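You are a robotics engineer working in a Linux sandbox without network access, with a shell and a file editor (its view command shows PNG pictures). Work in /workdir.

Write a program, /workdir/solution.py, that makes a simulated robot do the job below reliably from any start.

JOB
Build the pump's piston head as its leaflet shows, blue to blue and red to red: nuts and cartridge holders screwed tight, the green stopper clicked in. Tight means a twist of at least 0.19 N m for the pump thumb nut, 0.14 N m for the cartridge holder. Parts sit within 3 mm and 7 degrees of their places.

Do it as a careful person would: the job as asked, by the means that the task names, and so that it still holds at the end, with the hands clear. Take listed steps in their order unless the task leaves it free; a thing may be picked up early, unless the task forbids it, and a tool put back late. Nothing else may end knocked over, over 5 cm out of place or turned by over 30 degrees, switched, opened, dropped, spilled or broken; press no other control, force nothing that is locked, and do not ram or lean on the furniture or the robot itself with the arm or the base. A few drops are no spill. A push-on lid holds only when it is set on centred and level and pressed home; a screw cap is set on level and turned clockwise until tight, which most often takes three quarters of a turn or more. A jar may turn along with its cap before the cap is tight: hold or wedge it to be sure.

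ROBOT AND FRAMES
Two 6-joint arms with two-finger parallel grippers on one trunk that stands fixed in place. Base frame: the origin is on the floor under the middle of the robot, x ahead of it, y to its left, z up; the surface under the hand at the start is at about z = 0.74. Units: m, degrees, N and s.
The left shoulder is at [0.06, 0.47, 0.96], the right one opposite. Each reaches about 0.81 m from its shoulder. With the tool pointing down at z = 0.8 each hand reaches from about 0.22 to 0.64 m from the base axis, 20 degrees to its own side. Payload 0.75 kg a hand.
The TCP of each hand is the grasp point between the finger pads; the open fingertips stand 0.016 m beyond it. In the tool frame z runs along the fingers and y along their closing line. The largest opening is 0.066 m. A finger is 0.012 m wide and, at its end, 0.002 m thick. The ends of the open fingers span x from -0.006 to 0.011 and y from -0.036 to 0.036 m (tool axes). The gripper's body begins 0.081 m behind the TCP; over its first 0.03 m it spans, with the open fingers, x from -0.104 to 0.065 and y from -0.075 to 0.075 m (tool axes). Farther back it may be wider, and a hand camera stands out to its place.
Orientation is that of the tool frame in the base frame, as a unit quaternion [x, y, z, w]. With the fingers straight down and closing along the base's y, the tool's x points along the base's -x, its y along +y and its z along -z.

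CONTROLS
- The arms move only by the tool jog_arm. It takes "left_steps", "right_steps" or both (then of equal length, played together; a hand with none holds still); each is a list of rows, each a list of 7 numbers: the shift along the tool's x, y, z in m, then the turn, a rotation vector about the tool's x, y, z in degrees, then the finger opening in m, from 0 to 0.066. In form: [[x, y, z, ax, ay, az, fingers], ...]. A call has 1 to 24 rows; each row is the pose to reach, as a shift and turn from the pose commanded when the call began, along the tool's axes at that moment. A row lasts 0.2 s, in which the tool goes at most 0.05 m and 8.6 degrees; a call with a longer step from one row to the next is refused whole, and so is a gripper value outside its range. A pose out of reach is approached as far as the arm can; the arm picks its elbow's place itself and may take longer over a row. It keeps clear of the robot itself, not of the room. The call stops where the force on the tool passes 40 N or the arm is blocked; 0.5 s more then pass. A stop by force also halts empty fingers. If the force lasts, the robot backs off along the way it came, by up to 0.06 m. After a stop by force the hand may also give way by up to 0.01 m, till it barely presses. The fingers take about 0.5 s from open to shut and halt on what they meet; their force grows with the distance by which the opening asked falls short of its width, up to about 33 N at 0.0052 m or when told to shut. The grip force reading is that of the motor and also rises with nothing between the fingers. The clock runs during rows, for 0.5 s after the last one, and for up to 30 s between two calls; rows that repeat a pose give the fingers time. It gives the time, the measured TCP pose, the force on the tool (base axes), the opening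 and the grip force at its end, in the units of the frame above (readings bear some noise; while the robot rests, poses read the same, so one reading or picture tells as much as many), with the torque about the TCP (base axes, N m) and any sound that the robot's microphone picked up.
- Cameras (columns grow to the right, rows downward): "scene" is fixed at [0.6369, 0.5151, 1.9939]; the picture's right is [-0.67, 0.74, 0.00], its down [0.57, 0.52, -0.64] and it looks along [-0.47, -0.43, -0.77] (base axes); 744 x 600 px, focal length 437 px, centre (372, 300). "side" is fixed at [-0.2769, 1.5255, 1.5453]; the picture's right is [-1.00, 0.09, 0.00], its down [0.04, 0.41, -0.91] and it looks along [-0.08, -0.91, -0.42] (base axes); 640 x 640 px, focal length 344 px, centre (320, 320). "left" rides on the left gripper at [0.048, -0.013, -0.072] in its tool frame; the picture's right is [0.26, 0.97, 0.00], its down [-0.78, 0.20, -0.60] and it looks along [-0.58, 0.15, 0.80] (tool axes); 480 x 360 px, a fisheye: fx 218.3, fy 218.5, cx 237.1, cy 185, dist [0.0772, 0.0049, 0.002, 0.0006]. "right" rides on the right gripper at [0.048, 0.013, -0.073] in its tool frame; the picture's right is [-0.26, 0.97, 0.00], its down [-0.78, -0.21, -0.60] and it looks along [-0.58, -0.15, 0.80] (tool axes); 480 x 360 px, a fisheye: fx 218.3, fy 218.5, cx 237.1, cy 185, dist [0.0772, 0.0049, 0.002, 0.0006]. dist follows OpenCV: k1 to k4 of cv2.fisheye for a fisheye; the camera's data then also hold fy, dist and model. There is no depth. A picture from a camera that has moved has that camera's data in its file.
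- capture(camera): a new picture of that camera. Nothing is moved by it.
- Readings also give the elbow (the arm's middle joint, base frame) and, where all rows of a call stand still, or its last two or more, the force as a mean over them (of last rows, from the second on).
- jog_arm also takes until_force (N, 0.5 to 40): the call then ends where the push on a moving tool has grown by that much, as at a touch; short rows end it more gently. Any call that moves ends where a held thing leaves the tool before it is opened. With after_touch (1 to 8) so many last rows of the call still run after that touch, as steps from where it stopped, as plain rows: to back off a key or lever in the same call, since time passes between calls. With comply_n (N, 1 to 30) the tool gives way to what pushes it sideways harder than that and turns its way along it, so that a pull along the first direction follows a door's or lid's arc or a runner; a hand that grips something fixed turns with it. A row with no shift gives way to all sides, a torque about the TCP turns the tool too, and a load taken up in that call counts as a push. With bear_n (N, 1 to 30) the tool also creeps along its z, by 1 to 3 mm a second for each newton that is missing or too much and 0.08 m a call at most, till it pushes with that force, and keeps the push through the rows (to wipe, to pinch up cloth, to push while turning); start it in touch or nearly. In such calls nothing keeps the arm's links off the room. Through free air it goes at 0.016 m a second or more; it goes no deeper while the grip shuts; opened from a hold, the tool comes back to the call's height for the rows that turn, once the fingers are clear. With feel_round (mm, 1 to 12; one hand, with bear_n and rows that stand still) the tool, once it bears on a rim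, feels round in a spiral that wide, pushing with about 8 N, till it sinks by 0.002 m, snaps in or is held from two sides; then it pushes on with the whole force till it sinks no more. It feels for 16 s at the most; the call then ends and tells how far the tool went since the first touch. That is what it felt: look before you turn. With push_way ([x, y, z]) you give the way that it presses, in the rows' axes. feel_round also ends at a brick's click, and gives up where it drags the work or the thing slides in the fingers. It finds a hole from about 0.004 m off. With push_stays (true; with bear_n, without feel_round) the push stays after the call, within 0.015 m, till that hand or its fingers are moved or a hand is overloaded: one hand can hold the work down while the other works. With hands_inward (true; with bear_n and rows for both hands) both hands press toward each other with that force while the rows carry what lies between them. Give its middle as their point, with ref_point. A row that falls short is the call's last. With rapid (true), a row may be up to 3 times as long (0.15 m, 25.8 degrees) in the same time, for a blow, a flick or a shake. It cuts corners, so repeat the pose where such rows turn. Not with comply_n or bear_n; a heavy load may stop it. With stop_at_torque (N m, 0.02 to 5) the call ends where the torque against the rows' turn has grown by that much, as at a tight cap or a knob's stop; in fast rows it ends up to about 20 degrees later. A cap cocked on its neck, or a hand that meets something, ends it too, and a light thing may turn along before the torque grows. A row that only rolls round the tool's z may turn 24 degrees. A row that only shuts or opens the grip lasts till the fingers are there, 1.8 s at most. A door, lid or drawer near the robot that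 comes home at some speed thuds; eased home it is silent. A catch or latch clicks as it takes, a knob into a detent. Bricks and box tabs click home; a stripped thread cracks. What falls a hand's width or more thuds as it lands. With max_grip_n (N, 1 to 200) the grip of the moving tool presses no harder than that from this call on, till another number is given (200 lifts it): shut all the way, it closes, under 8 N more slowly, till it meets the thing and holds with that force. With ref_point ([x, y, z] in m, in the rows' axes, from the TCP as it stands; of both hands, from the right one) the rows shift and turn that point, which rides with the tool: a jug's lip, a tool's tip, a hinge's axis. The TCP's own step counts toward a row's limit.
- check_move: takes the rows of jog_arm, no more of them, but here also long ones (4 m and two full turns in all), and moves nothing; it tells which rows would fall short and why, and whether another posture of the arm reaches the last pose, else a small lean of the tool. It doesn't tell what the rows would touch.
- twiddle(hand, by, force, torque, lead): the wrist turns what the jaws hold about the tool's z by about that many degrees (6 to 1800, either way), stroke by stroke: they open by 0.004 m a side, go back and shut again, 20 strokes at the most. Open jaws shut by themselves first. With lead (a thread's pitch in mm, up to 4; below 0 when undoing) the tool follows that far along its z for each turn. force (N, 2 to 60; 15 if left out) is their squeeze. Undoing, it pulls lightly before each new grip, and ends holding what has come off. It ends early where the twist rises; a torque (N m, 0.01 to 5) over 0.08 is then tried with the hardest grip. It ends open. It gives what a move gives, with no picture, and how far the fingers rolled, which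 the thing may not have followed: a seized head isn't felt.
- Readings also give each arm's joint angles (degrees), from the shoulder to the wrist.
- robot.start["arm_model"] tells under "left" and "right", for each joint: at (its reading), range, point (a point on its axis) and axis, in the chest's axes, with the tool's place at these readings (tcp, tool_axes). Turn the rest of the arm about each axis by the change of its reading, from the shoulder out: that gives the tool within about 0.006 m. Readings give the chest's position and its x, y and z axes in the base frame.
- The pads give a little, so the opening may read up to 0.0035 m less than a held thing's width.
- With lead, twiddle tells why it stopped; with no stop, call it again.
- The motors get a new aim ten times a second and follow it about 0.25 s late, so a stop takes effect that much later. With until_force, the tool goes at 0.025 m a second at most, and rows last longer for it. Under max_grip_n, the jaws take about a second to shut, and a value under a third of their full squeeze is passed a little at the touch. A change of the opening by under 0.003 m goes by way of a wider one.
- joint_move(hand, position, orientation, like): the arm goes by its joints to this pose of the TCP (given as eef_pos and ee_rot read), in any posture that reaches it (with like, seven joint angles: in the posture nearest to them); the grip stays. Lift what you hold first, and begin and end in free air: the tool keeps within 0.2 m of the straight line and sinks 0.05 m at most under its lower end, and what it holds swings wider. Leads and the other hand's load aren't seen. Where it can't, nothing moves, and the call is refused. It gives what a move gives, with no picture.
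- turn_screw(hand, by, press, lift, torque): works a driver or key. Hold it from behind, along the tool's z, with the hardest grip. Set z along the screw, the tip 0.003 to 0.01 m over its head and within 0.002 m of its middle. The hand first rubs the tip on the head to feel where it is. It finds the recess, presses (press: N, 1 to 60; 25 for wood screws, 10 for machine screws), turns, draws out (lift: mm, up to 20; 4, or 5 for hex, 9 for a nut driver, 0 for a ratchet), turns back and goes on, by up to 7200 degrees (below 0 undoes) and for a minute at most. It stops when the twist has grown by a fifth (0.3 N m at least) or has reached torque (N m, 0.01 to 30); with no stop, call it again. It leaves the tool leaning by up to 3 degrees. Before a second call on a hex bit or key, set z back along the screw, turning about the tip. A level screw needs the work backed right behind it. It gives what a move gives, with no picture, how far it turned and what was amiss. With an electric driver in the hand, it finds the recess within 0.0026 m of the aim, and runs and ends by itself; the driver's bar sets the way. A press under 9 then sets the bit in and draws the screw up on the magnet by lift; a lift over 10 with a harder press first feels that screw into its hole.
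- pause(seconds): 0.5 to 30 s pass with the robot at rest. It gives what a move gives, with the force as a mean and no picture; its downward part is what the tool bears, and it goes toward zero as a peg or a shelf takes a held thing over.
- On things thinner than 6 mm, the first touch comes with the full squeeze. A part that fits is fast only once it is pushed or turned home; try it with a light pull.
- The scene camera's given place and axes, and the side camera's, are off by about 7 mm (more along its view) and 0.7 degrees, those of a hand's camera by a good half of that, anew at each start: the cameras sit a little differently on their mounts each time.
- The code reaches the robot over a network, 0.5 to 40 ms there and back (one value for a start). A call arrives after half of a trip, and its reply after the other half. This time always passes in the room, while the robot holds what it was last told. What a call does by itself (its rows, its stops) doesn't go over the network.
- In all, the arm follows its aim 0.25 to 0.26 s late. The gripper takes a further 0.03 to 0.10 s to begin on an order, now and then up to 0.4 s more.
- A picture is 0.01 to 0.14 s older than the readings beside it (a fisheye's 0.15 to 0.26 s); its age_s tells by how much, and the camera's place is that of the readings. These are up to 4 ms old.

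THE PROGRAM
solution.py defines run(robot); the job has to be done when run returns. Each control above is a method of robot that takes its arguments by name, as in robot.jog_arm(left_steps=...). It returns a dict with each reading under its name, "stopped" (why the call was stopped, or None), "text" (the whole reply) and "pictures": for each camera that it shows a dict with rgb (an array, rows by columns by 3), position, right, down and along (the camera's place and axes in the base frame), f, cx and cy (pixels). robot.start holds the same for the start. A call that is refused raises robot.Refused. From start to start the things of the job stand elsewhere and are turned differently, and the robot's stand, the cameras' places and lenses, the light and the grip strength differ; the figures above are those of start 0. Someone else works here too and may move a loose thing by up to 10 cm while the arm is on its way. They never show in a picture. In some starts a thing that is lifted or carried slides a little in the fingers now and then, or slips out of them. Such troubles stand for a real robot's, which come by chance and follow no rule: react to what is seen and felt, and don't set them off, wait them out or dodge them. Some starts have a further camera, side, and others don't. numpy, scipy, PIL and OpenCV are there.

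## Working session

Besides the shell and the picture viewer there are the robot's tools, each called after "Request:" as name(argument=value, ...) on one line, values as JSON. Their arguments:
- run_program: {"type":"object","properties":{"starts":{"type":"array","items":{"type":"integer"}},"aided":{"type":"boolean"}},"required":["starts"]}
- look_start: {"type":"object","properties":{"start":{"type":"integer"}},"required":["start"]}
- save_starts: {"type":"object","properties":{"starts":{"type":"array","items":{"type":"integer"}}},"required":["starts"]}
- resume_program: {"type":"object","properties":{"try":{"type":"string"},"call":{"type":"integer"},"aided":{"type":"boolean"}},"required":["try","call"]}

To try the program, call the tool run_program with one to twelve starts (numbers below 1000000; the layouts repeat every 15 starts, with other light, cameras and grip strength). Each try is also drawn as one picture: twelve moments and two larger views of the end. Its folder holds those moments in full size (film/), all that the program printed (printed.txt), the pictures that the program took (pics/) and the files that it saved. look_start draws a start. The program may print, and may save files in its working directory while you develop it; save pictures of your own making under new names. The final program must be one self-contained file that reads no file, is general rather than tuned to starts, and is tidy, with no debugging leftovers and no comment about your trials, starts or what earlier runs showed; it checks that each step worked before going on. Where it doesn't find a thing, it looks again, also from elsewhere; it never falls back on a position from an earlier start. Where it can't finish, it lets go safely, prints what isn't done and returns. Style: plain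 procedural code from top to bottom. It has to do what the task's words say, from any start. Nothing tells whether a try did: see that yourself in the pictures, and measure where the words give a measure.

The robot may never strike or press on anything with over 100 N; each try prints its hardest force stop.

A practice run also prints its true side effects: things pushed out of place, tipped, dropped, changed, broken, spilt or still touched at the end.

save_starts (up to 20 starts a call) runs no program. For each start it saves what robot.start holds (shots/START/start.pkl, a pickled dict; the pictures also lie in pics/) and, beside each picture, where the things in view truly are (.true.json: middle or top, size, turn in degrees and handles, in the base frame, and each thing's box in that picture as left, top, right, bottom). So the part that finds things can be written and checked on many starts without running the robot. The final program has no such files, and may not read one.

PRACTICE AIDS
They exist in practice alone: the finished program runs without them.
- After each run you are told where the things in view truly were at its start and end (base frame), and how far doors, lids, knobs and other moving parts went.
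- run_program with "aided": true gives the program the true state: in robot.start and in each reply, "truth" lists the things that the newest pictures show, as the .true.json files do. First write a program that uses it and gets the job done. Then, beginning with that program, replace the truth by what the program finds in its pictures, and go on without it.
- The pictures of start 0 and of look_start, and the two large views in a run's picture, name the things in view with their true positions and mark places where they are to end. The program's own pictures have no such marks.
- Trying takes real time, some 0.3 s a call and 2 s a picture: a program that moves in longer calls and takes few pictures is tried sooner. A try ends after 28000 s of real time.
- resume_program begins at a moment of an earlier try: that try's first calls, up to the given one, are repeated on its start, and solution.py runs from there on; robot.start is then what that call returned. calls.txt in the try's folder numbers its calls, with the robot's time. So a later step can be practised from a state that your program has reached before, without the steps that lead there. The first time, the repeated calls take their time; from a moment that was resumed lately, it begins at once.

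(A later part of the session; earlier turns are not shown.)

```bash
cd /workdir && ls && wc -l src/* && cat src/10_maths.py src/20_shapes.py src/22_kit.py
```

```text
base1.py
build.py
cams.pkl
cheat.py
dev.py
dims.json
e1.py
e2.py
e3.py
fake.py
hooks.py
id1.py
id2.py
id3.py
id4.py
kin0.py
lay.py
m0.py
m1.py
m2.py
m3.py
m4.py
mont.py
off.py
pics
runs
s1.py
shots
sn.py
solution.py
src
start0
t1.py
t2.py
t3.py
t4.py
t5.py
t6.py
v
  134 src/10_maths.py
   59 src/20_shapes.py
   90 src/22_kit.py
  209 src/30_arms.py
  178 src/40_edges.py
   86 src/45_looking.py
  160 src/50_finding.py
  241 src/60_planning.py
   79 src/70_survey.py
  220 src/80_handling.py
   90 src/90_job.py
 1546 total
"""Builds the pump's piston head in the leaflet's order.

The hand cameras locate themselves on the kit tray's edges, which also teaches each arm where it
truly is. Every part is found, gripped with the lean that its place needs, lined up in the views
of both hands, set in and checked before the next one is fetched. Units are metres and radians,
except where a name or a comment says millimetres or degrees.
"""
import itertools
from types import SimpleNamespace

import cv2
import numpy as np
from scipy.linalg import block_diag
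from scipy.spatial.transform import Rotation

DEG = np.pi / 180
MM = 0.001
UP = np.array([0.0, 0.0, 1.0])
HANDS = ("left", "right")
OTHER = {"left": "right", "right": "left"}
SIDE = {"left": 1, "right": -1}

# What is known of the robot and of the things on the table; run() fills it in.
cell = SimpleNamespace()


class Trouble(Exception):
    """A step did not work out."""


# ---------------------------------------------------------------- poses

def rot_x(a):
    c, s = np.cos(a), np.sin(a)
    return np.array([[1, 0, 0], [0, c, -s], [0, s, c]])


def rot_y(a):
    c, s = np.cos(a), np.sin(a)
    return np.array([[c, 0, s], [0, 1, 0], [-s, 0, c]])


def rot_z(a):
    c, s = np.cos(a), np.sin(a)
    return np.array([[c, -s, 0], [s, c, 0], [0, 0, 1]])


def turn_matrix(vector):
    return cv2.Rodrigues(np.array(vector, float))[0]


def turn_vector(matrix):
    return Rotation.from_matrix(matrix).as_rotvec()


def pose(position=(0, 0, 0), axes=np.eye(3)):
    T = np.eye(4)
    T[:3, :3], T[:3, 3] = axes, position
    return T


def inverse(T):
    return pose(-T[:3, 3] @ T[:3, :3], T[:3, :3].T)


def carried(T, points):
    """Points of the frame T, given in the frame that T stands in."""
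    return np.asarray(points) @ T[:3, :3].T + T[:3, 3]


def within(T, points):
    """Points as the frame T sees them."""
    return (np.asarray(points) - T[:3, 3]) @ T[:3, :3]


def shifted(T, shift):
    return pose(T[:3, 3] + shift, T[:3, :3])


def moved(T, step):
    """T shifted by step[:3] and turned about its own origin by the vector step[3:]."""
    return pose(T[:3, 3] + step[:3], turn_matrix(step[3:]) @ T[:3, :3])


def step_between(start, end):
    return np.r_[end[:3, 3] - start[:3, 3], turn_vector(end[:3, :3] @ start[:3, :3].T)]


def swung(T, centre, angle):
    """T turned about the vertical through centre."""
    return pose(centre, rot_z(angle)) @ shifted(T, -np.asarray(centre))


def heading(vector):
    return np.arctan2(vector[1], vector[0])


def wrapped(angle):
    return (angle + np.pi) % (2 * np.pi) - np.pi


def tilt(T):
    return np.arccos(np.clip(T[2, 2], -1, 1))


def length(vectors):
    return np.linalg.norm(vectors, axis=-1)


def unit(vectors):
    return vectors / (length(vectors)[..., None] + 1e-12)


def spread(mm, degrees):
    """Covariance of a pose step from its standard deviations."""
    return np.diag(np.r_[np.broadcast_to(mm, 3) * MM, np.broadcast_to(degrees, 3) * DEG] ** 2)


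def respread(axes, covariance):
    """A covariance given along these axes, in the frame that they stand in."""
    both = np.kron(np.eye(2), axes)
    return both @ covariance @ both.T



def spread_at(covariance, offset):
    """The covariance of a pose step, for a point that rides along at this offset."""
    lever = np.eye(6)
    lever[:3, 3:] = np.cross(np.eye(3), offset).T
    return lever @ covariance @ lever.T


def without(things, *unwanted):
    return [thing for thing in things if not any(thing is other for other in unwanted)]

# ---------------------------------------------------------------- shapes

def shape(boxes=(), lathes=(), rings=(), lines=(), outline=(), filling=()):
    """Edges and solids of a thing, from millimetres.

    boxes: x0, x1, y0, y1, z0, z1; outline: hollow boxes of which only the contour shows; filling: boxes
    without edges; lathes: x, y and a profile of (radius, z); rings: centre, radius, axis; lines: two ends.
    """
    edges, cones = [], []

    def add(points, ways, faces=np.zeros(6)):
        n = len(points)
        edges.append(np.c_[points, np.broadcast_to(ways, (n, 3)), np.tile(faces, (n, 1)), np.full(n, len(edges))])

    def add_line(a, b, faces=np.zeros(6)):
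        size = length(b - a)
        n = max(2, int(size / np.clip(size / 100, 0.8 * MM, 3 * MM)))
        add(a + np.outer((np.arange(n) + 1) / (n + 1), b - a), unit(b - a), faces)

    def add_ring(centre, radius, axis):
        angles = np.linspace(0, 2 * np.pi, max(12, int(7 * radius / MM)), endpoint=False)[:, None]
        a, b = np.eye(3)[(axis + 1) % 3], np.eye(3)[(axis + 2) % 3]
        add(centre + radius * (np.cos(angles) * a + np.sin(angles) * b), np.cos(angles) * b - np.sin(angles) * a)

    def centred(box):
        low, high = np.reshape(box, (3, 2)).T * MM
        return (low + high) / 2, (high - low) / 2

    for index, (centre, half) in enumerate(map(centred, [*boxes, *outline])):
        for axis, i, j in itertools.product(range(3), (-1, 1), (-1, 1)):
            along, a, b = np.eye(3)[axis], i * np.eye(3)[(axis + 1) % 3], j * np.eye(3)[(axis + 2) % 3]
            add_line(centre + (a + b - along) * half, centre + (a + b + along) * half,
                     np.r_[a, b] * (index >= len(boxes)))
    for x, y, profile in lathes:
        for (r0, z0), (r1, z1) in zip(profile, profile[1:]):
            if z1 > z0:
                cones.append(np.array([x, y, z0, z1, r0, r1]) * MM)
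    for centre, radius, axis in rings:
        add_ring(np.array(centre) * MM, radius * MM, axis)
    for a, b in lines:
        add_line(np.array(a) * MM, np.array(b) * MM)
    solids = [centred(box) for box in [*boxes, *filling]]
    return SimpleNamespace(edges=np.vstack([np.zeros((0, 13)), *edges]), boxes=np.reshape(solids, (-1, 6)),
                           cones=np.reshape(cones, (-1, 6)))


def turned(profile, rings):
    """The shape of a round part from its profile and its visible rings, both as (radius, z)."""
    return shape(lathes=[(0, 0, profile)], rings=[((0, 0, z), radius, 2) for radius, z in rings])


def collar(radius, height, hole):
    return turned([(radius, 0), (radius, height)], [(radius, 0), (radius, height), (hole, height)])


def mirrored(*rings):
    return [((x, side * y, z), radius, axis) for (x, y, z), radius, axis in rings for side in (-1, 1)]


# ---------------------------------------------------------------- the kit

# The tray's frame stands on its floor under the middle of the drive block; y points to the blue side.
TRAY_FLOOR, TABLE_TOP = 0.746, 0.740
TRAY_LOW, TRAY_HIGH = np.array([-210, -349.5]) * MM, np.array([108.7, 349.5]) * MM
TRAY_COLOUR = (0.44, 0.58, 0.52)
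STANDS = [(-80.6, -49.3, 234.4, 315.6, 0, 17.5), (-78.5, -51.3, -243.3, -166.3, 0, 11.2),
          (-75.2, -54.4, -300.1, -279.4, 0, 9.1)]
FIXTURES = shape(filling=STANDS + [(-52, 52, -92, 92, 0, 130)])
TRAY = shape(
    boxes=STANDS + [(-25.1, 25.1, -78, 78, 12, 49.4)],
    outline=[(-51.3, 51.3, -91.8, 91.8, 0, 15), (-210, 108.7, -349.5, 349.5, -6, 2.4)],
    filling=[(-52, 52, -92, 92, 0, 13), (-210, 108.7, -349.5, 349.5, -6, 0), (-210, -205, -349.5, 349.5, -6, 2.4),
             (104, 108.7, -349.5, 349.5, -6, 2.4), (-210, 108.7, -349.5, -345, -6, 2.4),
             (-210, 108.7, 345, 349.5, -6, 2.4)],
    lathes=[(0, y, [(2.85, 49.4), (2.85, 124), (1, 127)]) for y in (-63, 63)],
    rings=mirrored(((0, 25, 49.4), 7.9, 2), ((-41.1, 25, 15), 7.8, 2))
    + [((-64.9, -229.8, 11.2), 6.2, 2), ((-64.9, -179.8, 11.2), 6.2, 2), ((-64.8, -289.7, 9.1), 3.1, 2)],
    lines=[((-189, -60, 0.3), (-189, 60, 0.3))] + [((-206, y, 0.3), (-189, y, 0.3)) for y in (-60, 60)])
TABLE = shape(filling=[(-2000, 2000, -2000, 2000, -200, -6)])
PISTON_STANDS = np.array([(-65, 250), (-65, 300)]) * MM
LEAFLET = shape(filling=[(0, 20, -210, 210, -10, 297)],
                lines=[((0, -210, z), (0, 210, z)) for z in (0, 297)] + [((0, y, 0), (0, y, 297)) for y in (-210, 210)])
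TRUNK = SimpleNamespace(T=np.eye(4), shape=shape(filling=[(-200, 186, -650, 650, 700, 840)]))

PISTON = turned([(7.85, 0), (7.85, 25.5), (3.95, 25.5), (3.95, 66), (2.5, 68)], [(7.85, 0), (7.85, 25.5), (3.2, 67.5)])
CARTRIDGE = turned([(5.9, 0), (5.9, 28), (3.4, 28), (3.4, 32)], [(5.9, 0), (5.9, 28), (3.4, 32)])
STOPPER = turned([(2.9, 0), (2.9, 6), (5, 6), (5, 38), (7.5, 38), (7.5, 60)], [(2.9, 0), (7.5, 38), (7.5, 60)])
HOUSING = shape(boxes=[(-25.1, 25.1, -78, 78, 0, 29.7)],
                rings=mirrored(((0, 25, 29.7), 4.1, 2), ((0, 63, 29.7), 3.1, 2)))
HEAD = shape(boxes=[(-25.1, 25.1, -78, 78, 0, 33.5)], lathes=[(0, y, [(8, 33.5), (8, 41.5)]) for y in (-25, 25)],
             rings=[((0, 0, 33.5), 2.9, 2)] + mirrored(((0, 63, 33.5), 2.9, 2), ((0, 25, 41.2), 5.8, 2),
                                                      ((-18.5, 25, 33.5), 3.9, 2), ((-25.1, 25, 17.6), 6.3, 0)))


# Colours as ranges of hue in degrees, saturation and value, with the table's grey as white.
BRASS, ORANGE = ((31, 50), (0.45, 1), (0.4, 2)), ((13, 31), (0.45, 1), (0.5, 2))
TAN, TEAL = ((27, 47), (0.2, 0.58), (0.5, 2)), ((176, 198), (0.42, 1), (0.25, 2))
BLUE, RED = ((208, 240), (0.38, 1), (0.2, 2)), ((-14, 13), (0.35, 1), (0.2, 2))
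GREEN, BLACK = ((110, 140), (0.4, 1), (0.2, 2)), ((175, 480), (0, 0.35), (0, 0.55))
WHITE, STEEL = ((0, 360), (0, 0.18), (1.02, 3)), ((0, 360), (0, 0.2), (0.62, 3))


def kind(form, size, colour, face, grips, seats, levels, holes=(), lead=0):
    """A kind of part, from millimetres.

    size: width, height and, of a block, length; face: the height at which its colour shows best;
    grips: (height, width) where the fingertips may hold it; seats: y of its places on the tray;
    levels: the height of its foot where it meets its guide, where it may be let go and when it is home;
    holes: y of the dark holes by which a pale part is told from the table; lead: the pitch of its thread.
    """
    width, height, long = np.array([*size, 0][:3]) * MM
    entry_z, release_z, seat_z = np.array(levels) * MM
    return SimpleNamespace(shape=form, radius=width / 2, height=height, long=long, colour=colour, face=face * MM,
                           grips=np.array(grips) * MM, seats=np.array(seats) * MM, holes=np.array(holes) * MM,
                           seat_z=seat_z, entry=entry_z - seat_z, release=release_z - seat_z, lead=lead * MM)


# In the leaflet's order.
KINDS = {
    "piston": kind(PISTON, (16, 68), STEEL, 25, [(50, 8)], (25, -25), (49.4, 28, 28)),
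    "guide bush": kind(collar(12, 12, 4.2), (24, 12), BRASS, 12, [(6, 24)], (25, -25), (96, 78, 53.7)),
    "wash seal": kind(collar(10, 9, 4.2), (20, 9), BLACK, 9, [(4.5, 20)], (25, -25), (96, 80, 65.7)),
    "wash housing": kind(HOUSING, (50, 30, 156), WHITE, 30, [(15, 50)], (0,), (127, 49.4, 49.4),
                         holes=(-63, -25, 25, 63)),
    "piston seal": kind(collar(10, 9, 4.2), (20, 9), ORANGE, 9, [(4.5, 20)], (25, -25), (96, 85, 79.4)),
    "pump head": kind(HEAD, (50, 42, 156), TAN, 33, [(18, 50)], (0,), (127, 80, 80)),
    "thumb nut": kind(collar(12.7, 17, 3), (26, 17), TEAL, 15, [(9, 26)], (63, -63), (127, 119.7, 114), lead=1),
    "inlet cartridge": kind(CARTRIDGE, (12, 32), BLUE, 12, [(21, 12)], (25,), (122, 104, 104)),
    "outlet cartridge": kind(CARTRIDGE, (12, 32), RED, 12, [(21, 12)], (-25,), (122, 104, 104)),
    "cartridge holder": kind(collar(12.7, 38, 2), (26, 38), STEEL, 38, [(24, 26)], (25, -25), (136, 118.3, 114),
                             holes=(0,), lead=1.5),
    "stopper": kind(STOPPER, (15, 60), GREEN, 49, [(48, 15)], (0,), (114, 106, 106)),
}


def plan_grid(low, high, pitch):
    """Places (x, y) of a map with x down its rows."""
    return np.dstack(np.meshgrid(*(np.arange(a, b, pitch) for a, b in zip(low, high)), indexing="ij"))


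def on_tray(places):
    return ((places > TRAY_LOW) & (places < TRAY_HIGH)).all(-1)


def floor_points(places, height=0.0):
    """Points at this height over the tray's floor or the table, for places (x, y) in the tray's frame."""
    levels = height + np.where(on_tray(places), 0, TABLE_TOP - TRAY_FLOOR)
    return carried(cell.tray.T, np.concatenate([places, levels[..., None]], -1))
```

```bash
cd /workdir && cat src/30_arms.py src/40_edges.py
```

```text
# ---------------------------------------------------------------- the arms

UPPER_ARM, FOREARM, HAND = np.array([0.05955, 0, 0.3]), 0.3, 0.1997
JOINT_SIGNS = {"left": np.array([-1, 1, 1, -1, 1, -1]), "right": np.ones(6)}
JOINT_LOW = np.array([-85, -45, 35, -110, 14, -168]) * DEG
JOINT_HIGH = np.array([85, 68, 150, 110, 122, 168]) * DEG
# Per joint, how far it moves the fingertips for each radian, roughly.
LEVERS = np.array([0.6, 0.6, 0.4, 0.2, 0.2, 0.06])
WIDEST = 0.066


def chain(arm, q):
    """The tool's pose at these joint angles, with the joints' axes and origins."""
    waist = rot_z(q[0])
    elbow = arm.shoulder + waist @ rot_y(q[1]) @ UPPER_ARM
    forearm = waist @ rot_y(q[1] + q[2] - np.pi / 2) @ rot_x(q[3])
    wrist = elbow + FOREARM * forearm[:, 0]
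    hand = forearm @ rot_y(q[4])
    axes = np.array([UP, waist[:, 1], waist[:, 1], forearm[:, 0], forearm[:, 1], hand[:, 0]])
    origins = np.array([arm.shoulder, arm.shoulder, elbow, wrist, wrist, wrist])
    return pose(wrist + HAND * hand[:, 0], hand @ rot_x(q[5]) @ rot_y(np.pi / 2)), axes, origins


def jacobian(arm, q):
    T, axes, origins = chain(arm, q)
    return np.vstack([np.cross(axes, T[:3, 3] - origins).T, axes.T])


def posture(arm, T):
    """Joint angles, elbow up, for one tool pose or an array of them."""
    wrist = T[..., :3, 3] - HAND * T[..., :3, 2] - arm.shoulder
    upper, kink = length(UPPER_ARM), np.arctan2(UPPER_ARM[0], UPPER_ARM[2])
    bend = np.arccos(np.clip((length(wrist) ** 2 - upper ** 2 - FOREARM ** 2) / (2 * upper * FOREARM), -1, 1))
    waist = np.arctan2(wrist[..., 1], wrist[..., 0])
    shoulder = (np.arctan2(length(wrist[..., :2]), wrist[..., 2]) - kink
                - np.arctan2(FOREARM * np.sin(bend), upper + FOREARM * np.cos(bend)))
    angles = np.stack([waist, shoulder + bend + kink - np.pi / 2], -1)
    forearm = Rotation.from_euler("ZY", angles.reshape(-1, 2)).as_matrix().reshape(T[..., :3, :3].shape)
    rest = np.swapaxes(forearm, -1, -2) @ T[..., :3, :3] @ rot_y(-np.pi / 2)
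    return np.stack([waist, shoulder, bend + kink, np.arctan2(rest[..., 1, 0], -rest[..., 2, 0]),
                     np.arccos(np.clip(rest[..., 0, 0], -1, 1)), np.arctan2(rest[..., 0, 1], rest[..., 0, 2])], -1)


def leeway(q):
    """How far a posture stays from the nearest joint limit; negative where it is out of reach."""
    return np.minimum(q - JOINT_LOW, JOINT_HIGH - q).min(-1)


def take_readings(reply):
    """Stores a reply's readings. The joint angles are refined by the tool's pose, which reads finer."""
    cell.reply = reply
    cell.sounds += [line for line in reply["text"].splitlines() if line.startswith("heard")]
    for hand, arm in cell.arms.items():
        q = np.delete(reply[hand + "_joint angles"], 2) * JOINT_SIGNS[hand] * DEG
        read = pose(reply[hand + "_eef_pos"], Rotation.from_quat(reply[hand + "_ee_rot"]).as_matrix())
        slope = jacobian(arm, q)
        weighted = slope.T @ np.linalg.inv(spread(0.05, 0.1))
        arm.q = q + np.linalg.solve(weighted @ slope + np.eye(6) / (0.03 * DEG) ** 2,
                                    weighted @ step_between(chain(arm, q)[0], read))
        arm.opening = reply[hand + "_grip_width"]


def error_terms(arm, q):
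    """The ways in which the true tool pose departs from the read one, each scaled by its likely size."""
    T, slope = chain(arm, q)[0], jacobian(arm, q)
    tray_turn = 3 * DEG * np.r_[np.cross(UP, T[:3, 3] - cell.tray.T[:3, 3]), UP]
    return np.c_[np.sqrt(spread((12, 12, 2.5), 0.4)), np.kron(np.eye(2), T[:3, :3]) @ np.sqrt(spread(1.2, 1.0)),
                 np.sqrt(spread(0, 1.8)) @ slope, 0.15 * DEG * slope, tray_turn]


def pose_error(arm, q):
    """The step from the read to the true tool pose and its covariance, as the camera's fixes tell."""
    fixes = sorted(arm.fixes, key=lambda fix: length(fix.q - q))[:25]
    postures = np.array([q] + [fix.q for fix in fixes])
    terms = np.vstack([error_terms(arm, q)] + [fix.terms for fix in fixes])
    joint = terms @ terms.T + np.kron(np.exp(-length(postures[:, None] - postures) / (60 * DEG)), spread(1.0, 0.5))
    if not fixes:
        return np.zeros(6), joint
    gain = np.linalg.solve(joint[6:, 6:] + block_diag(*[fix.spread for fix in fixes]), joint[6:, :6]).T
    return gain @ np.concatenate([fix.error for fix in fixes]), joint[:6, :6] - gain @ joint[6:, :6]


def tool_pose(arm):
    """Where the tool truly is."""
    return moved(chain(arm, arm.q)[0], pose_error(arm, arm.q)[0])


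def motor_angles(arm, T):
    """The joint readings at which the tool truly stands at T."""
    return posture(arm, moved(T, -pose_error(arm, posture(arm, T))[0]))


def joint_lag(arm, q, way):
    """How far each joint rests from its aim after moving this way (-1 to 1), by sag and friction."""
    _, _, origins = chain(arm, q)
    reach = length(origins[2:4, :2] - arm.shoulder[:2]) * (np.sign(q[1] + 0.196), 1)
    load = reach @ (7.6, 12.5) + 0.2
    sag = np.array([0, 0.19 * load, 0.36, 0, 0.1, 0]) * DEG
    friction = np.array([0.19, 0.54 + 0.09 * load, 0.46, 0.22, 0.27, 0.25]) * DEG
    return sag - way * friction + (1 - way) / 2 * arm.lags[0] + (1 + way) / 2 * arm.lags[1]


def send(arm, aims, openings=None, **options):
    """Sends joint aims as rows, dividing the steps that are too long for one row."""
    rows, last = [], arm.aim
    stride = 3 if options.get("rapid") else 1
    for aim, opening in zip(aims, np.broadcast_to(arm.asked if openings is None else openings, len(aims))):
        step = step_between(chain(arm, last)[0], chain(arm, aim)[0])
        count = 1 + int(max(length(step[:3]) / 0.047, length(step[3:]) / (8.2 * DEG)) / stride)
        rows += [(last + (aim - last) * (i + 1) / count, float(np.clip(opening, 0, WIDEST))) for i in range(count)]
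        last = aim
    for first in range(0, len(rows), 24):
        start, steps = inverse(chain(arm, arm.aim)[0]), []
        for arm.aim, arm.asked in rows[first:first + 24]:
            T = start @ chain(arm, arm.aim)[0]
            steps.append([*T[:3, 3].tolist(), *(turn_vector(T[:3, :3]) / DEG).tolist(), arm.asked])
        take_readings(cell.robot.jog_arm(**{arm.hand + "_steps": steps}, **options))
        if cell.reply["stopped"] or length((arm.q - arm.aim) * LEVERS) > 0.045:
            guess_aim(arm)
            raise Trouble(f"the {arm.hand} arm was stopped: {cell.reply['stopped'] or 'it fell short'}")


def guess_aim(arm):
    """After a stop the robot's aim is taken from where the arm rests, until it is restated."""
    arm.way, arm.aim_known = np.zeros(6), False
    arm.aim = arm.q - joint_lag(arm, arm.q, arm.way)


def leading_aims(arm, start, postures):
    """Aims that lead the joints from start through these postures, ahead of their friction."""
    aims = []
    for last, q in zip([start, *postures], postures):
        arm.way = np.clip(arm.way + (q - last) * LEVERS / (0.4 * MM), -1, 1)
        aims.append(q - joint_lag(arm, q, arm.way))
    return aims


def follow(arm, postures, free=True):
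    """Takes the arm through these postures. Where a move in free air ends tells more of the joints' lags."""
    run = (postures[-1] - [arm.q, *postures][-2]) * LEVERS
    aims = leading_aims(arm, arm.q, postures)
    send(arm, aims + aims[-1:])
    if free and arm.aim_known:
        miss = np.clip(arm.q - postures[-1], -0.4 * DEG, 0.4 * DEG) * (np.abs(run) > 0.8 * MM)
        arm.lags += 0.25 * miss * np.array([arm.way < 0, arm.way > 0])


def glide(arm, goal, pace=0.02, free=True):
    """Moves the tool straight to a true pose, by pace in each row and slower at the end."""
    start = chain(arm, arm.q)[0]
    step = step_between(start, chain(arm, motor_angles(arm, goal))[0])
    count = 2 + int(max(length(step[:3]) / pace, length(step[3:]) / (6 * DEG)))
    shares = 1 - (1 - np.arange(1, count + 1) / count) ** 1.4
    follow(arm, [posture(arm, moved(start, share * step)) for share in shares], free)


def steer(arm, frame, goal, press=0.0):
    """One fine step that takes a frame riding on the tool to the place and heading of goal.

    Waist and elbow stay held by their friction, the shoulder only lowers, by press more than needed,
    and the wrist, whose joints stick least, does the rest.
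    """
    read, axes, origins = chain(arm, arm.q)
    slope = np.vstack([np.cross(axes, (read @ frame)[:3, 3] - origins).T, axes.T])[[0, 1, 5, 2]]
    miss, turn = step_between(tool_pose(arm) @ frame, goal)[[0, 1, 5, 2]], np.zeros(6)
    turn[1] = max(np.linalg.solve(slope[:, [1, 3, 4, 5]], miss)[0], 0)
    turn[3:] = np.clip(np.linalg.solve(slope[:3, 3:], (miss - slope @ turn)[:3]), -4 * DEG, 4 * DEG)
    arm.way = np.r_[0, 1, 0, np.clip(turn[3:] / (0.12 * DEG), -0.7, 0.7)]
    aim = arm.q + turn - joint_lag(arm, arm.q, arm.way)
    aim[1] -= press / slope[3, 1]
    stuck = (arm.aim + 0.6 * turn - aim) * turn > 0
    aim[3:] = np.where(stuck, arm.aim + 0.6 * turn, aim)[3:]
    send(arm, [0.25 * arm.aim + 0.75 * aim, aim])


def settle(arm, frame, goal, tolerance):
    """Steers a frame down to goal."""
    for _ in range(5):
        miss = (tool_pose(arm) @ frame - goal)[:3, 3]
        if length(miss[:2]) < tolerance and miss[2] < 1.5 * MM:
            break
        steer(arm, frame, goal)


def sink(arm, depth, pace=0.005):
    """Lowers the aim straight down by depth from where the tool stands, pressing where it is held up."""
    start = chain(arm, arm.q)[0]
    follow(arm, [posture(arm, shifted(start, -down * UP))
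                 for down in np.linspace(0, depth, 2 + int(abs(depth) / pace))[1:]], free=False)


def relax(arm):
    """Takes all push out of the joints."""
    arm.way = np.zeros(6)
    send(arm, [arm.q - joint_lag(arm, arm.q, arm.way)])


def set_grip(arm, opening):
    send(arm, [arm.aim] * 3, opening)


def restate(arm, q):
    """Moves by the joints to a posture in free air, after which the robot's aim is known exactly."""
    aim = q - joint_lag(arm, q, np.zeros(6))
    T = chain(arm, aim)[0]
    take_readings(cell.robot.joint_move(hand=arm.hand, position=T[:3, 3].tolist(),
                                        orientation=Rotation.from_matrix(T[:3, :3]).as_quat().tolist()))
    arm.aim, arm.way, arm.aim_known = aim, np.zeros(6), True

# ---------------------------------------------------------------- fitting shapes to pictures

def project(view, points):
    """Pixels at which a fisheye view shows points."""
    local = within(view.C, points)
    radius = np.hypot(local[..., 0], local[..., 1]) + 1e-12
    angle = np.arctan2(radius, local[..., 2])
    bent = angle * np.polyval([*view.dist[::-1], 1], np.minimum(angle, 1.6) ** 2)
    return view.centre + view.focal * local[..., :2] * (bent / radius)[..., None]


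def sight(view, pixels):
    """Directions in which a view looks at pixels."""
    flat = (np.asarray(pixels, float) - view.centre) / view.focal
    angles = np.linspace(0, 1.6, 400)
    angle = np.interp(length(flat), angles * np.polyval([*view.dist[::-1], 1], angles ** 2), angles)[..., None]
    return np.concatenate([unit(flat) * np.sin(angle), np.cos(angle)], -1) @ view.C[:3, :3].T


def sample(image, pixels):
    """Bilinear samples at a table of pixels; zero outside the picture."""
    pixels = np.asarray(pixels, np.float32)
    return cv2.remap(image, pixels[..., 0], pixels[..., 1], cv2.INTER_LINEAR)


def hidden(eye, points, bodies, shrink=0.4 * MM):
    """Tells for each point whether a body stands between it and the eye."""
    covered = np.zeros(len(points), bool)
    for body in bodies:
        start = within(body.T, eye)
        ray = within(body.T, points) - start + 1e-12
        for box in body.shape.boxes:
            a, b = (box[:3] - box[3:] + shrink - start) / ray, (box[:3] + box[3:] - shrink - start) / ray
            covered |= np.maximum(np.minimum(a, b).max(1), 0) < np.minimum(np.maximum(a, b).min(1), 1)
        flat = ray[:, 0] ** 2 + ray[:, 1] ** 2
        for x, y, z0, z1, r0, r1 in body.shape.cones:
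            offset = start[:2] - (x, y)
            middle = -(ray[:, :2] @ offset) / flat
            half = np.sqrt(np.maximum(middle ** 2 - (offset @ offset - (min(r0, r1) - shrink) ** 2) / flat, 0))
            a, b = (z0 + shrink - start[2]) / ray[:, 2], (z1 - shrink - start[2]) / ray[:, 2]
            covered |= (np.maximum(np.maximum(middle - half, np.minimum(a, b)), 0)
                        < np.minimum(np.minimum(middle + half, np.maximum(a, b)), 1))
    return covered


def contours(body, eye):
    """Points, directions and numbers of the edges that a body turns to the eye."""
    local = within(body.T, eye)
    edges = body.shape.edges
    towards = local - edges[:, :3]
    edges = edges[~(((towards * edges[:, 6:9]).sum(1) > 0) & ((towards * edges[:, 9:12]).sum(1) > 0))]
    points, ways, numbers = [edges[:, :3]], [edges[:, 3:6]], [edges[:, 12]]
    for index, (x, y, z0, z1, r0, r1) in enumerate(body.shape.cones):
        ratio = (r0 + (r1 - r0) * (local[2] - z0) / (z1 - z0)) / length(local[:2] - (x, y))
        for side in (-1, 1) if abs(ratio) < 0.9 else ():
            angle = heading(local[:2] - (x, y)) + side * np.arccos(ratio)
            a, b = (np.array([x + r * np.cos(angle), y + r * np.sin(angle), z]) for r, z in ((r0, z0), (r1, z1)))
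            n = max(2, int((z1 - z0) / MM))
            points.append(a + np.outer((np.arange(n) + 0.5) / n, b - a))
            ways.append(np.tile(unit(b - a), (n, 1)))
            numbers.append(np.full(n, 500 + 2 * index + (side > 0)))
    return carried(body.T, np.vstack(points)), np.vstack(ways) @ body.T[:3, :3].T, np.concatenate(numbers)


def visible_edges(view, bodies, blockers, spacing):
    """Edge points of the bodies that the view shows, about spacing pixels apart."""
    eye = view.C[:3, 3]
    found = [contours(body, eye) for body in bodies]
    points, ways = np.vstack([f[0] for f in found]), np.vstack([f[1] for f in found])
    numbers = np.concatenate([f[2] + 1000 * i for i, f in enumerate(found)])
    pixels = project(view, points)
    run = np.cumsum(np.minimum(length(np.diff(pixels, axis=0, prepend=pixels[:1])), spacing)) // spacing
    keep = np.flatnonzero((np.diff(run, prepend=-1) > 0) & (sample(view.clear, pixels[None])[0] > 0.99))
    keep = keep[~hidden(eye, points[keep], bodies)]
    keep = keep[~hidden(eye, points[keep], blockers, -0.3 * MM)]
    return points[keep], ways[keep], numbers[keep]


def edge_responses(view, points, ways, reach):
    """How sharply the picture changes across each edge point, in half-pixel steps out to reach."""
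    pixels = project(view, points)
    along = unit(project(view, points + 1e-4 * ways) - pixels)
    across = along[:, ::-1] * (1, -1)
    line = pixels[:, None] + np.arange(-2 * reach - 1, 2 * reach + 2)[:, None] / 2 * across[:, None]
    profile = sum(sample(view.image, line + shift * along[:, None]) for shift in (-1.2, 0, 1.2)) / 3
    response = length(profile[:, 2:] - profile[:, :-2]) / view.grain
    return pixels, across, response, sample(view.clear, line[:, 1:-1]) > 0.5


def edge_peaks(response, clear, reach):
    """Offsets and merits of the strongest few edges along each line."""
    before, here, after = response[:, :-2], response[:, 1:-1], response[:, 2:]
    strength = np.where((here > before) & (here >= after) & clear[:, 1:-1], here, 0)
    offset = (np.arange(here.shape[1]) + 1 + 0.5 * (after - before) / np.maximum(2 * here - before - after, 1e-6)) / 2
    best = np.argsort(-strength, axis=1)[:, :2 + reach // 3]
    strength = np.take_along_axis(strength, best, 1)
    merit = strength ** 2 / (strength ** 2 + 4) * (strength > 1) * (strength / (strength[:, :1] + 1e-6)) ** 0.35
    return np.clip(np.take_along_axis(offset, best, 1) - reach, -reach, reach), merit


def register(sets, centre, mean, covariance, reach):
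    """The small rigid step about centre that lays edge points onto the edges in their pictures.

    sets holds (view, points, directions). Several guesses drawn from the prior are refined together
    and the best one is kept. Gives the step, its covariance and each point's merit.
    """
    slopes, offsets, merits = [], [], []
    for view, points, ways in sets:
        pixels, across, response, clear = edge_responses(view, points, ways, reach)
        slope = np.stack([((project(view, points + 1e-5 * e) - pixels) * across).sum(1) / 1e-5 for e in np.eye(3)], 1)
        slopes.append(np.c_[slope, np.cross(points - centre, slope)])
        offset, merit = edge_peaks(response, clear, reach)
        offsets.append(offset)
        merits.append(merit)
    root = np.linalg.cholesky(covariance)
    slope, merit = np.vstack(slopes), np.vstack(merits).astype(np.float32)
    offset = (np.vstack(offsets) - (slope @ mean)[:, None]).astype(np.float32)
    slope = slope @ root
    outer = (slope[:, :, None] * slope[:, None, :]).reshape(-1, 36)
    # Neighbouring points share their errors, so many points count for less than their number.
    trust = 1 / (0.25 + len(slope) / 250)
    guesses = np.linalg.solve(root, -mean)[None]
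    widths = [1.5, 1.0, 0.7, 0.7]
    if reach > 4:
        guesses = np.vstack([guesses, np.random.default_rng(0).normal(size=(10 * reach, 6))])
        widths = [reach / 5 + 1, reach / 6 + 1, reach / 10 + 1, 1.5] + widths
    rows = np.arange(len(slope))
    for width in widths:
        miss = offset - (guesses @ slope.T).astype(np.float32)[:, :, None]
        fits = merit * np.exp(np.float32(-0.5 / width ** 2) * miss ** 2)
        weight, aim = fits.max(2), offset[rows, fits.argmax(2)]
        order = np.argsort(0.5 * (guesses ** 2).sum(1) - trust * weight.sum(1))[:max(4, len(guesses) // 2)]
        weight, aim = weight[order], aim[order]
        normal = trust * (weight @ outer).reshape(-1, 6, 6) + np.eye(6)
        guesses = np.linalg.solve(normal, trust * ((weight * aim) @ slope)[:, :, None])[:, :, 0]
    return mean + root @ guesses[0], root @ np.linalg.inv(normal[0]) @ root.T, weight[0]


def fit_camera(view, landmarks, blockers, covariance, reaches=(8, 3)):
    """Corrects view.C so that the landmarks fit the picture. Sets view.spread and view.match."""
    prior = view.C
    view.spread, view.match, view.support = covariance, 0.0, 0.0
    for reach in reaches:
        points, ways, _ = visible_edges(view, landmarks, blockers, 3 if reach < 5 else 6)
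        if len(points) < 15:
            return
        step, view.spread, merit = register([(view, points, ways)], view.C[:3, 3], step_between(prior, view.C),
                                            covariance, reach)
        view.C = moved(view.C, -step)
        view.match, view.support = merit.mean(), merit.sum()


def fit_body(views, form, prior, covariance, blockers, reaches=(8, 3)):
    """Where a shape stands, from views that are located. Gives its pose, spread and match."""
    body = SimpleNamespace(shape=form, T=prior, spread=covariance, match=0.0, support=0.0)
    for reach in reaches:
        sets = [(view, *visible_edges(view, [body], blockers, 1.5 if reach < 5 else 2.5)[:2]) for view in views]
        sets = [each for each in sets if len(each[1]) > 5]
        if not sets:
            break
        step, body.spread, merit = register(sets, body.T[:3, 3], step_between(body.T, prior), covariance, reach)
        body.T, body.match, body.support = moved(body.T, step), merit.mean(), merit.sum()
    return body


def develop(picture, camera):
    """A view: the smoothed picture with its lens, its grain and the camera's pose."""
    rgb = picture["rgb"].astype(np.float32)
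    view = SimpleNamespace(C=camera, focal=np.array([picture["f"], picture["fy"]]), dist=np.array(picture["dist"]),
                           centre=np.array([picture["cx"], picture["cy"]]), image=cv2.GaussianBlur(rgb, (0, 0), 0.6))
    rows, columns = np.indices(rgb.shape[:2])
    inside = length((np.dstack([columns, rows]) - view.centre) / view.focal) < 1.13
    inside[:2], inside[-2:], inside[:, :2], inside[:, -2:] = False, False, False, False
    view.clear = inside.astype(np.float32)
    view.grain = 1.0 + 0.7 * np.median(length(np.diff(view.image[40:-40:3, 60:-60], axis=1)))
    return view
```

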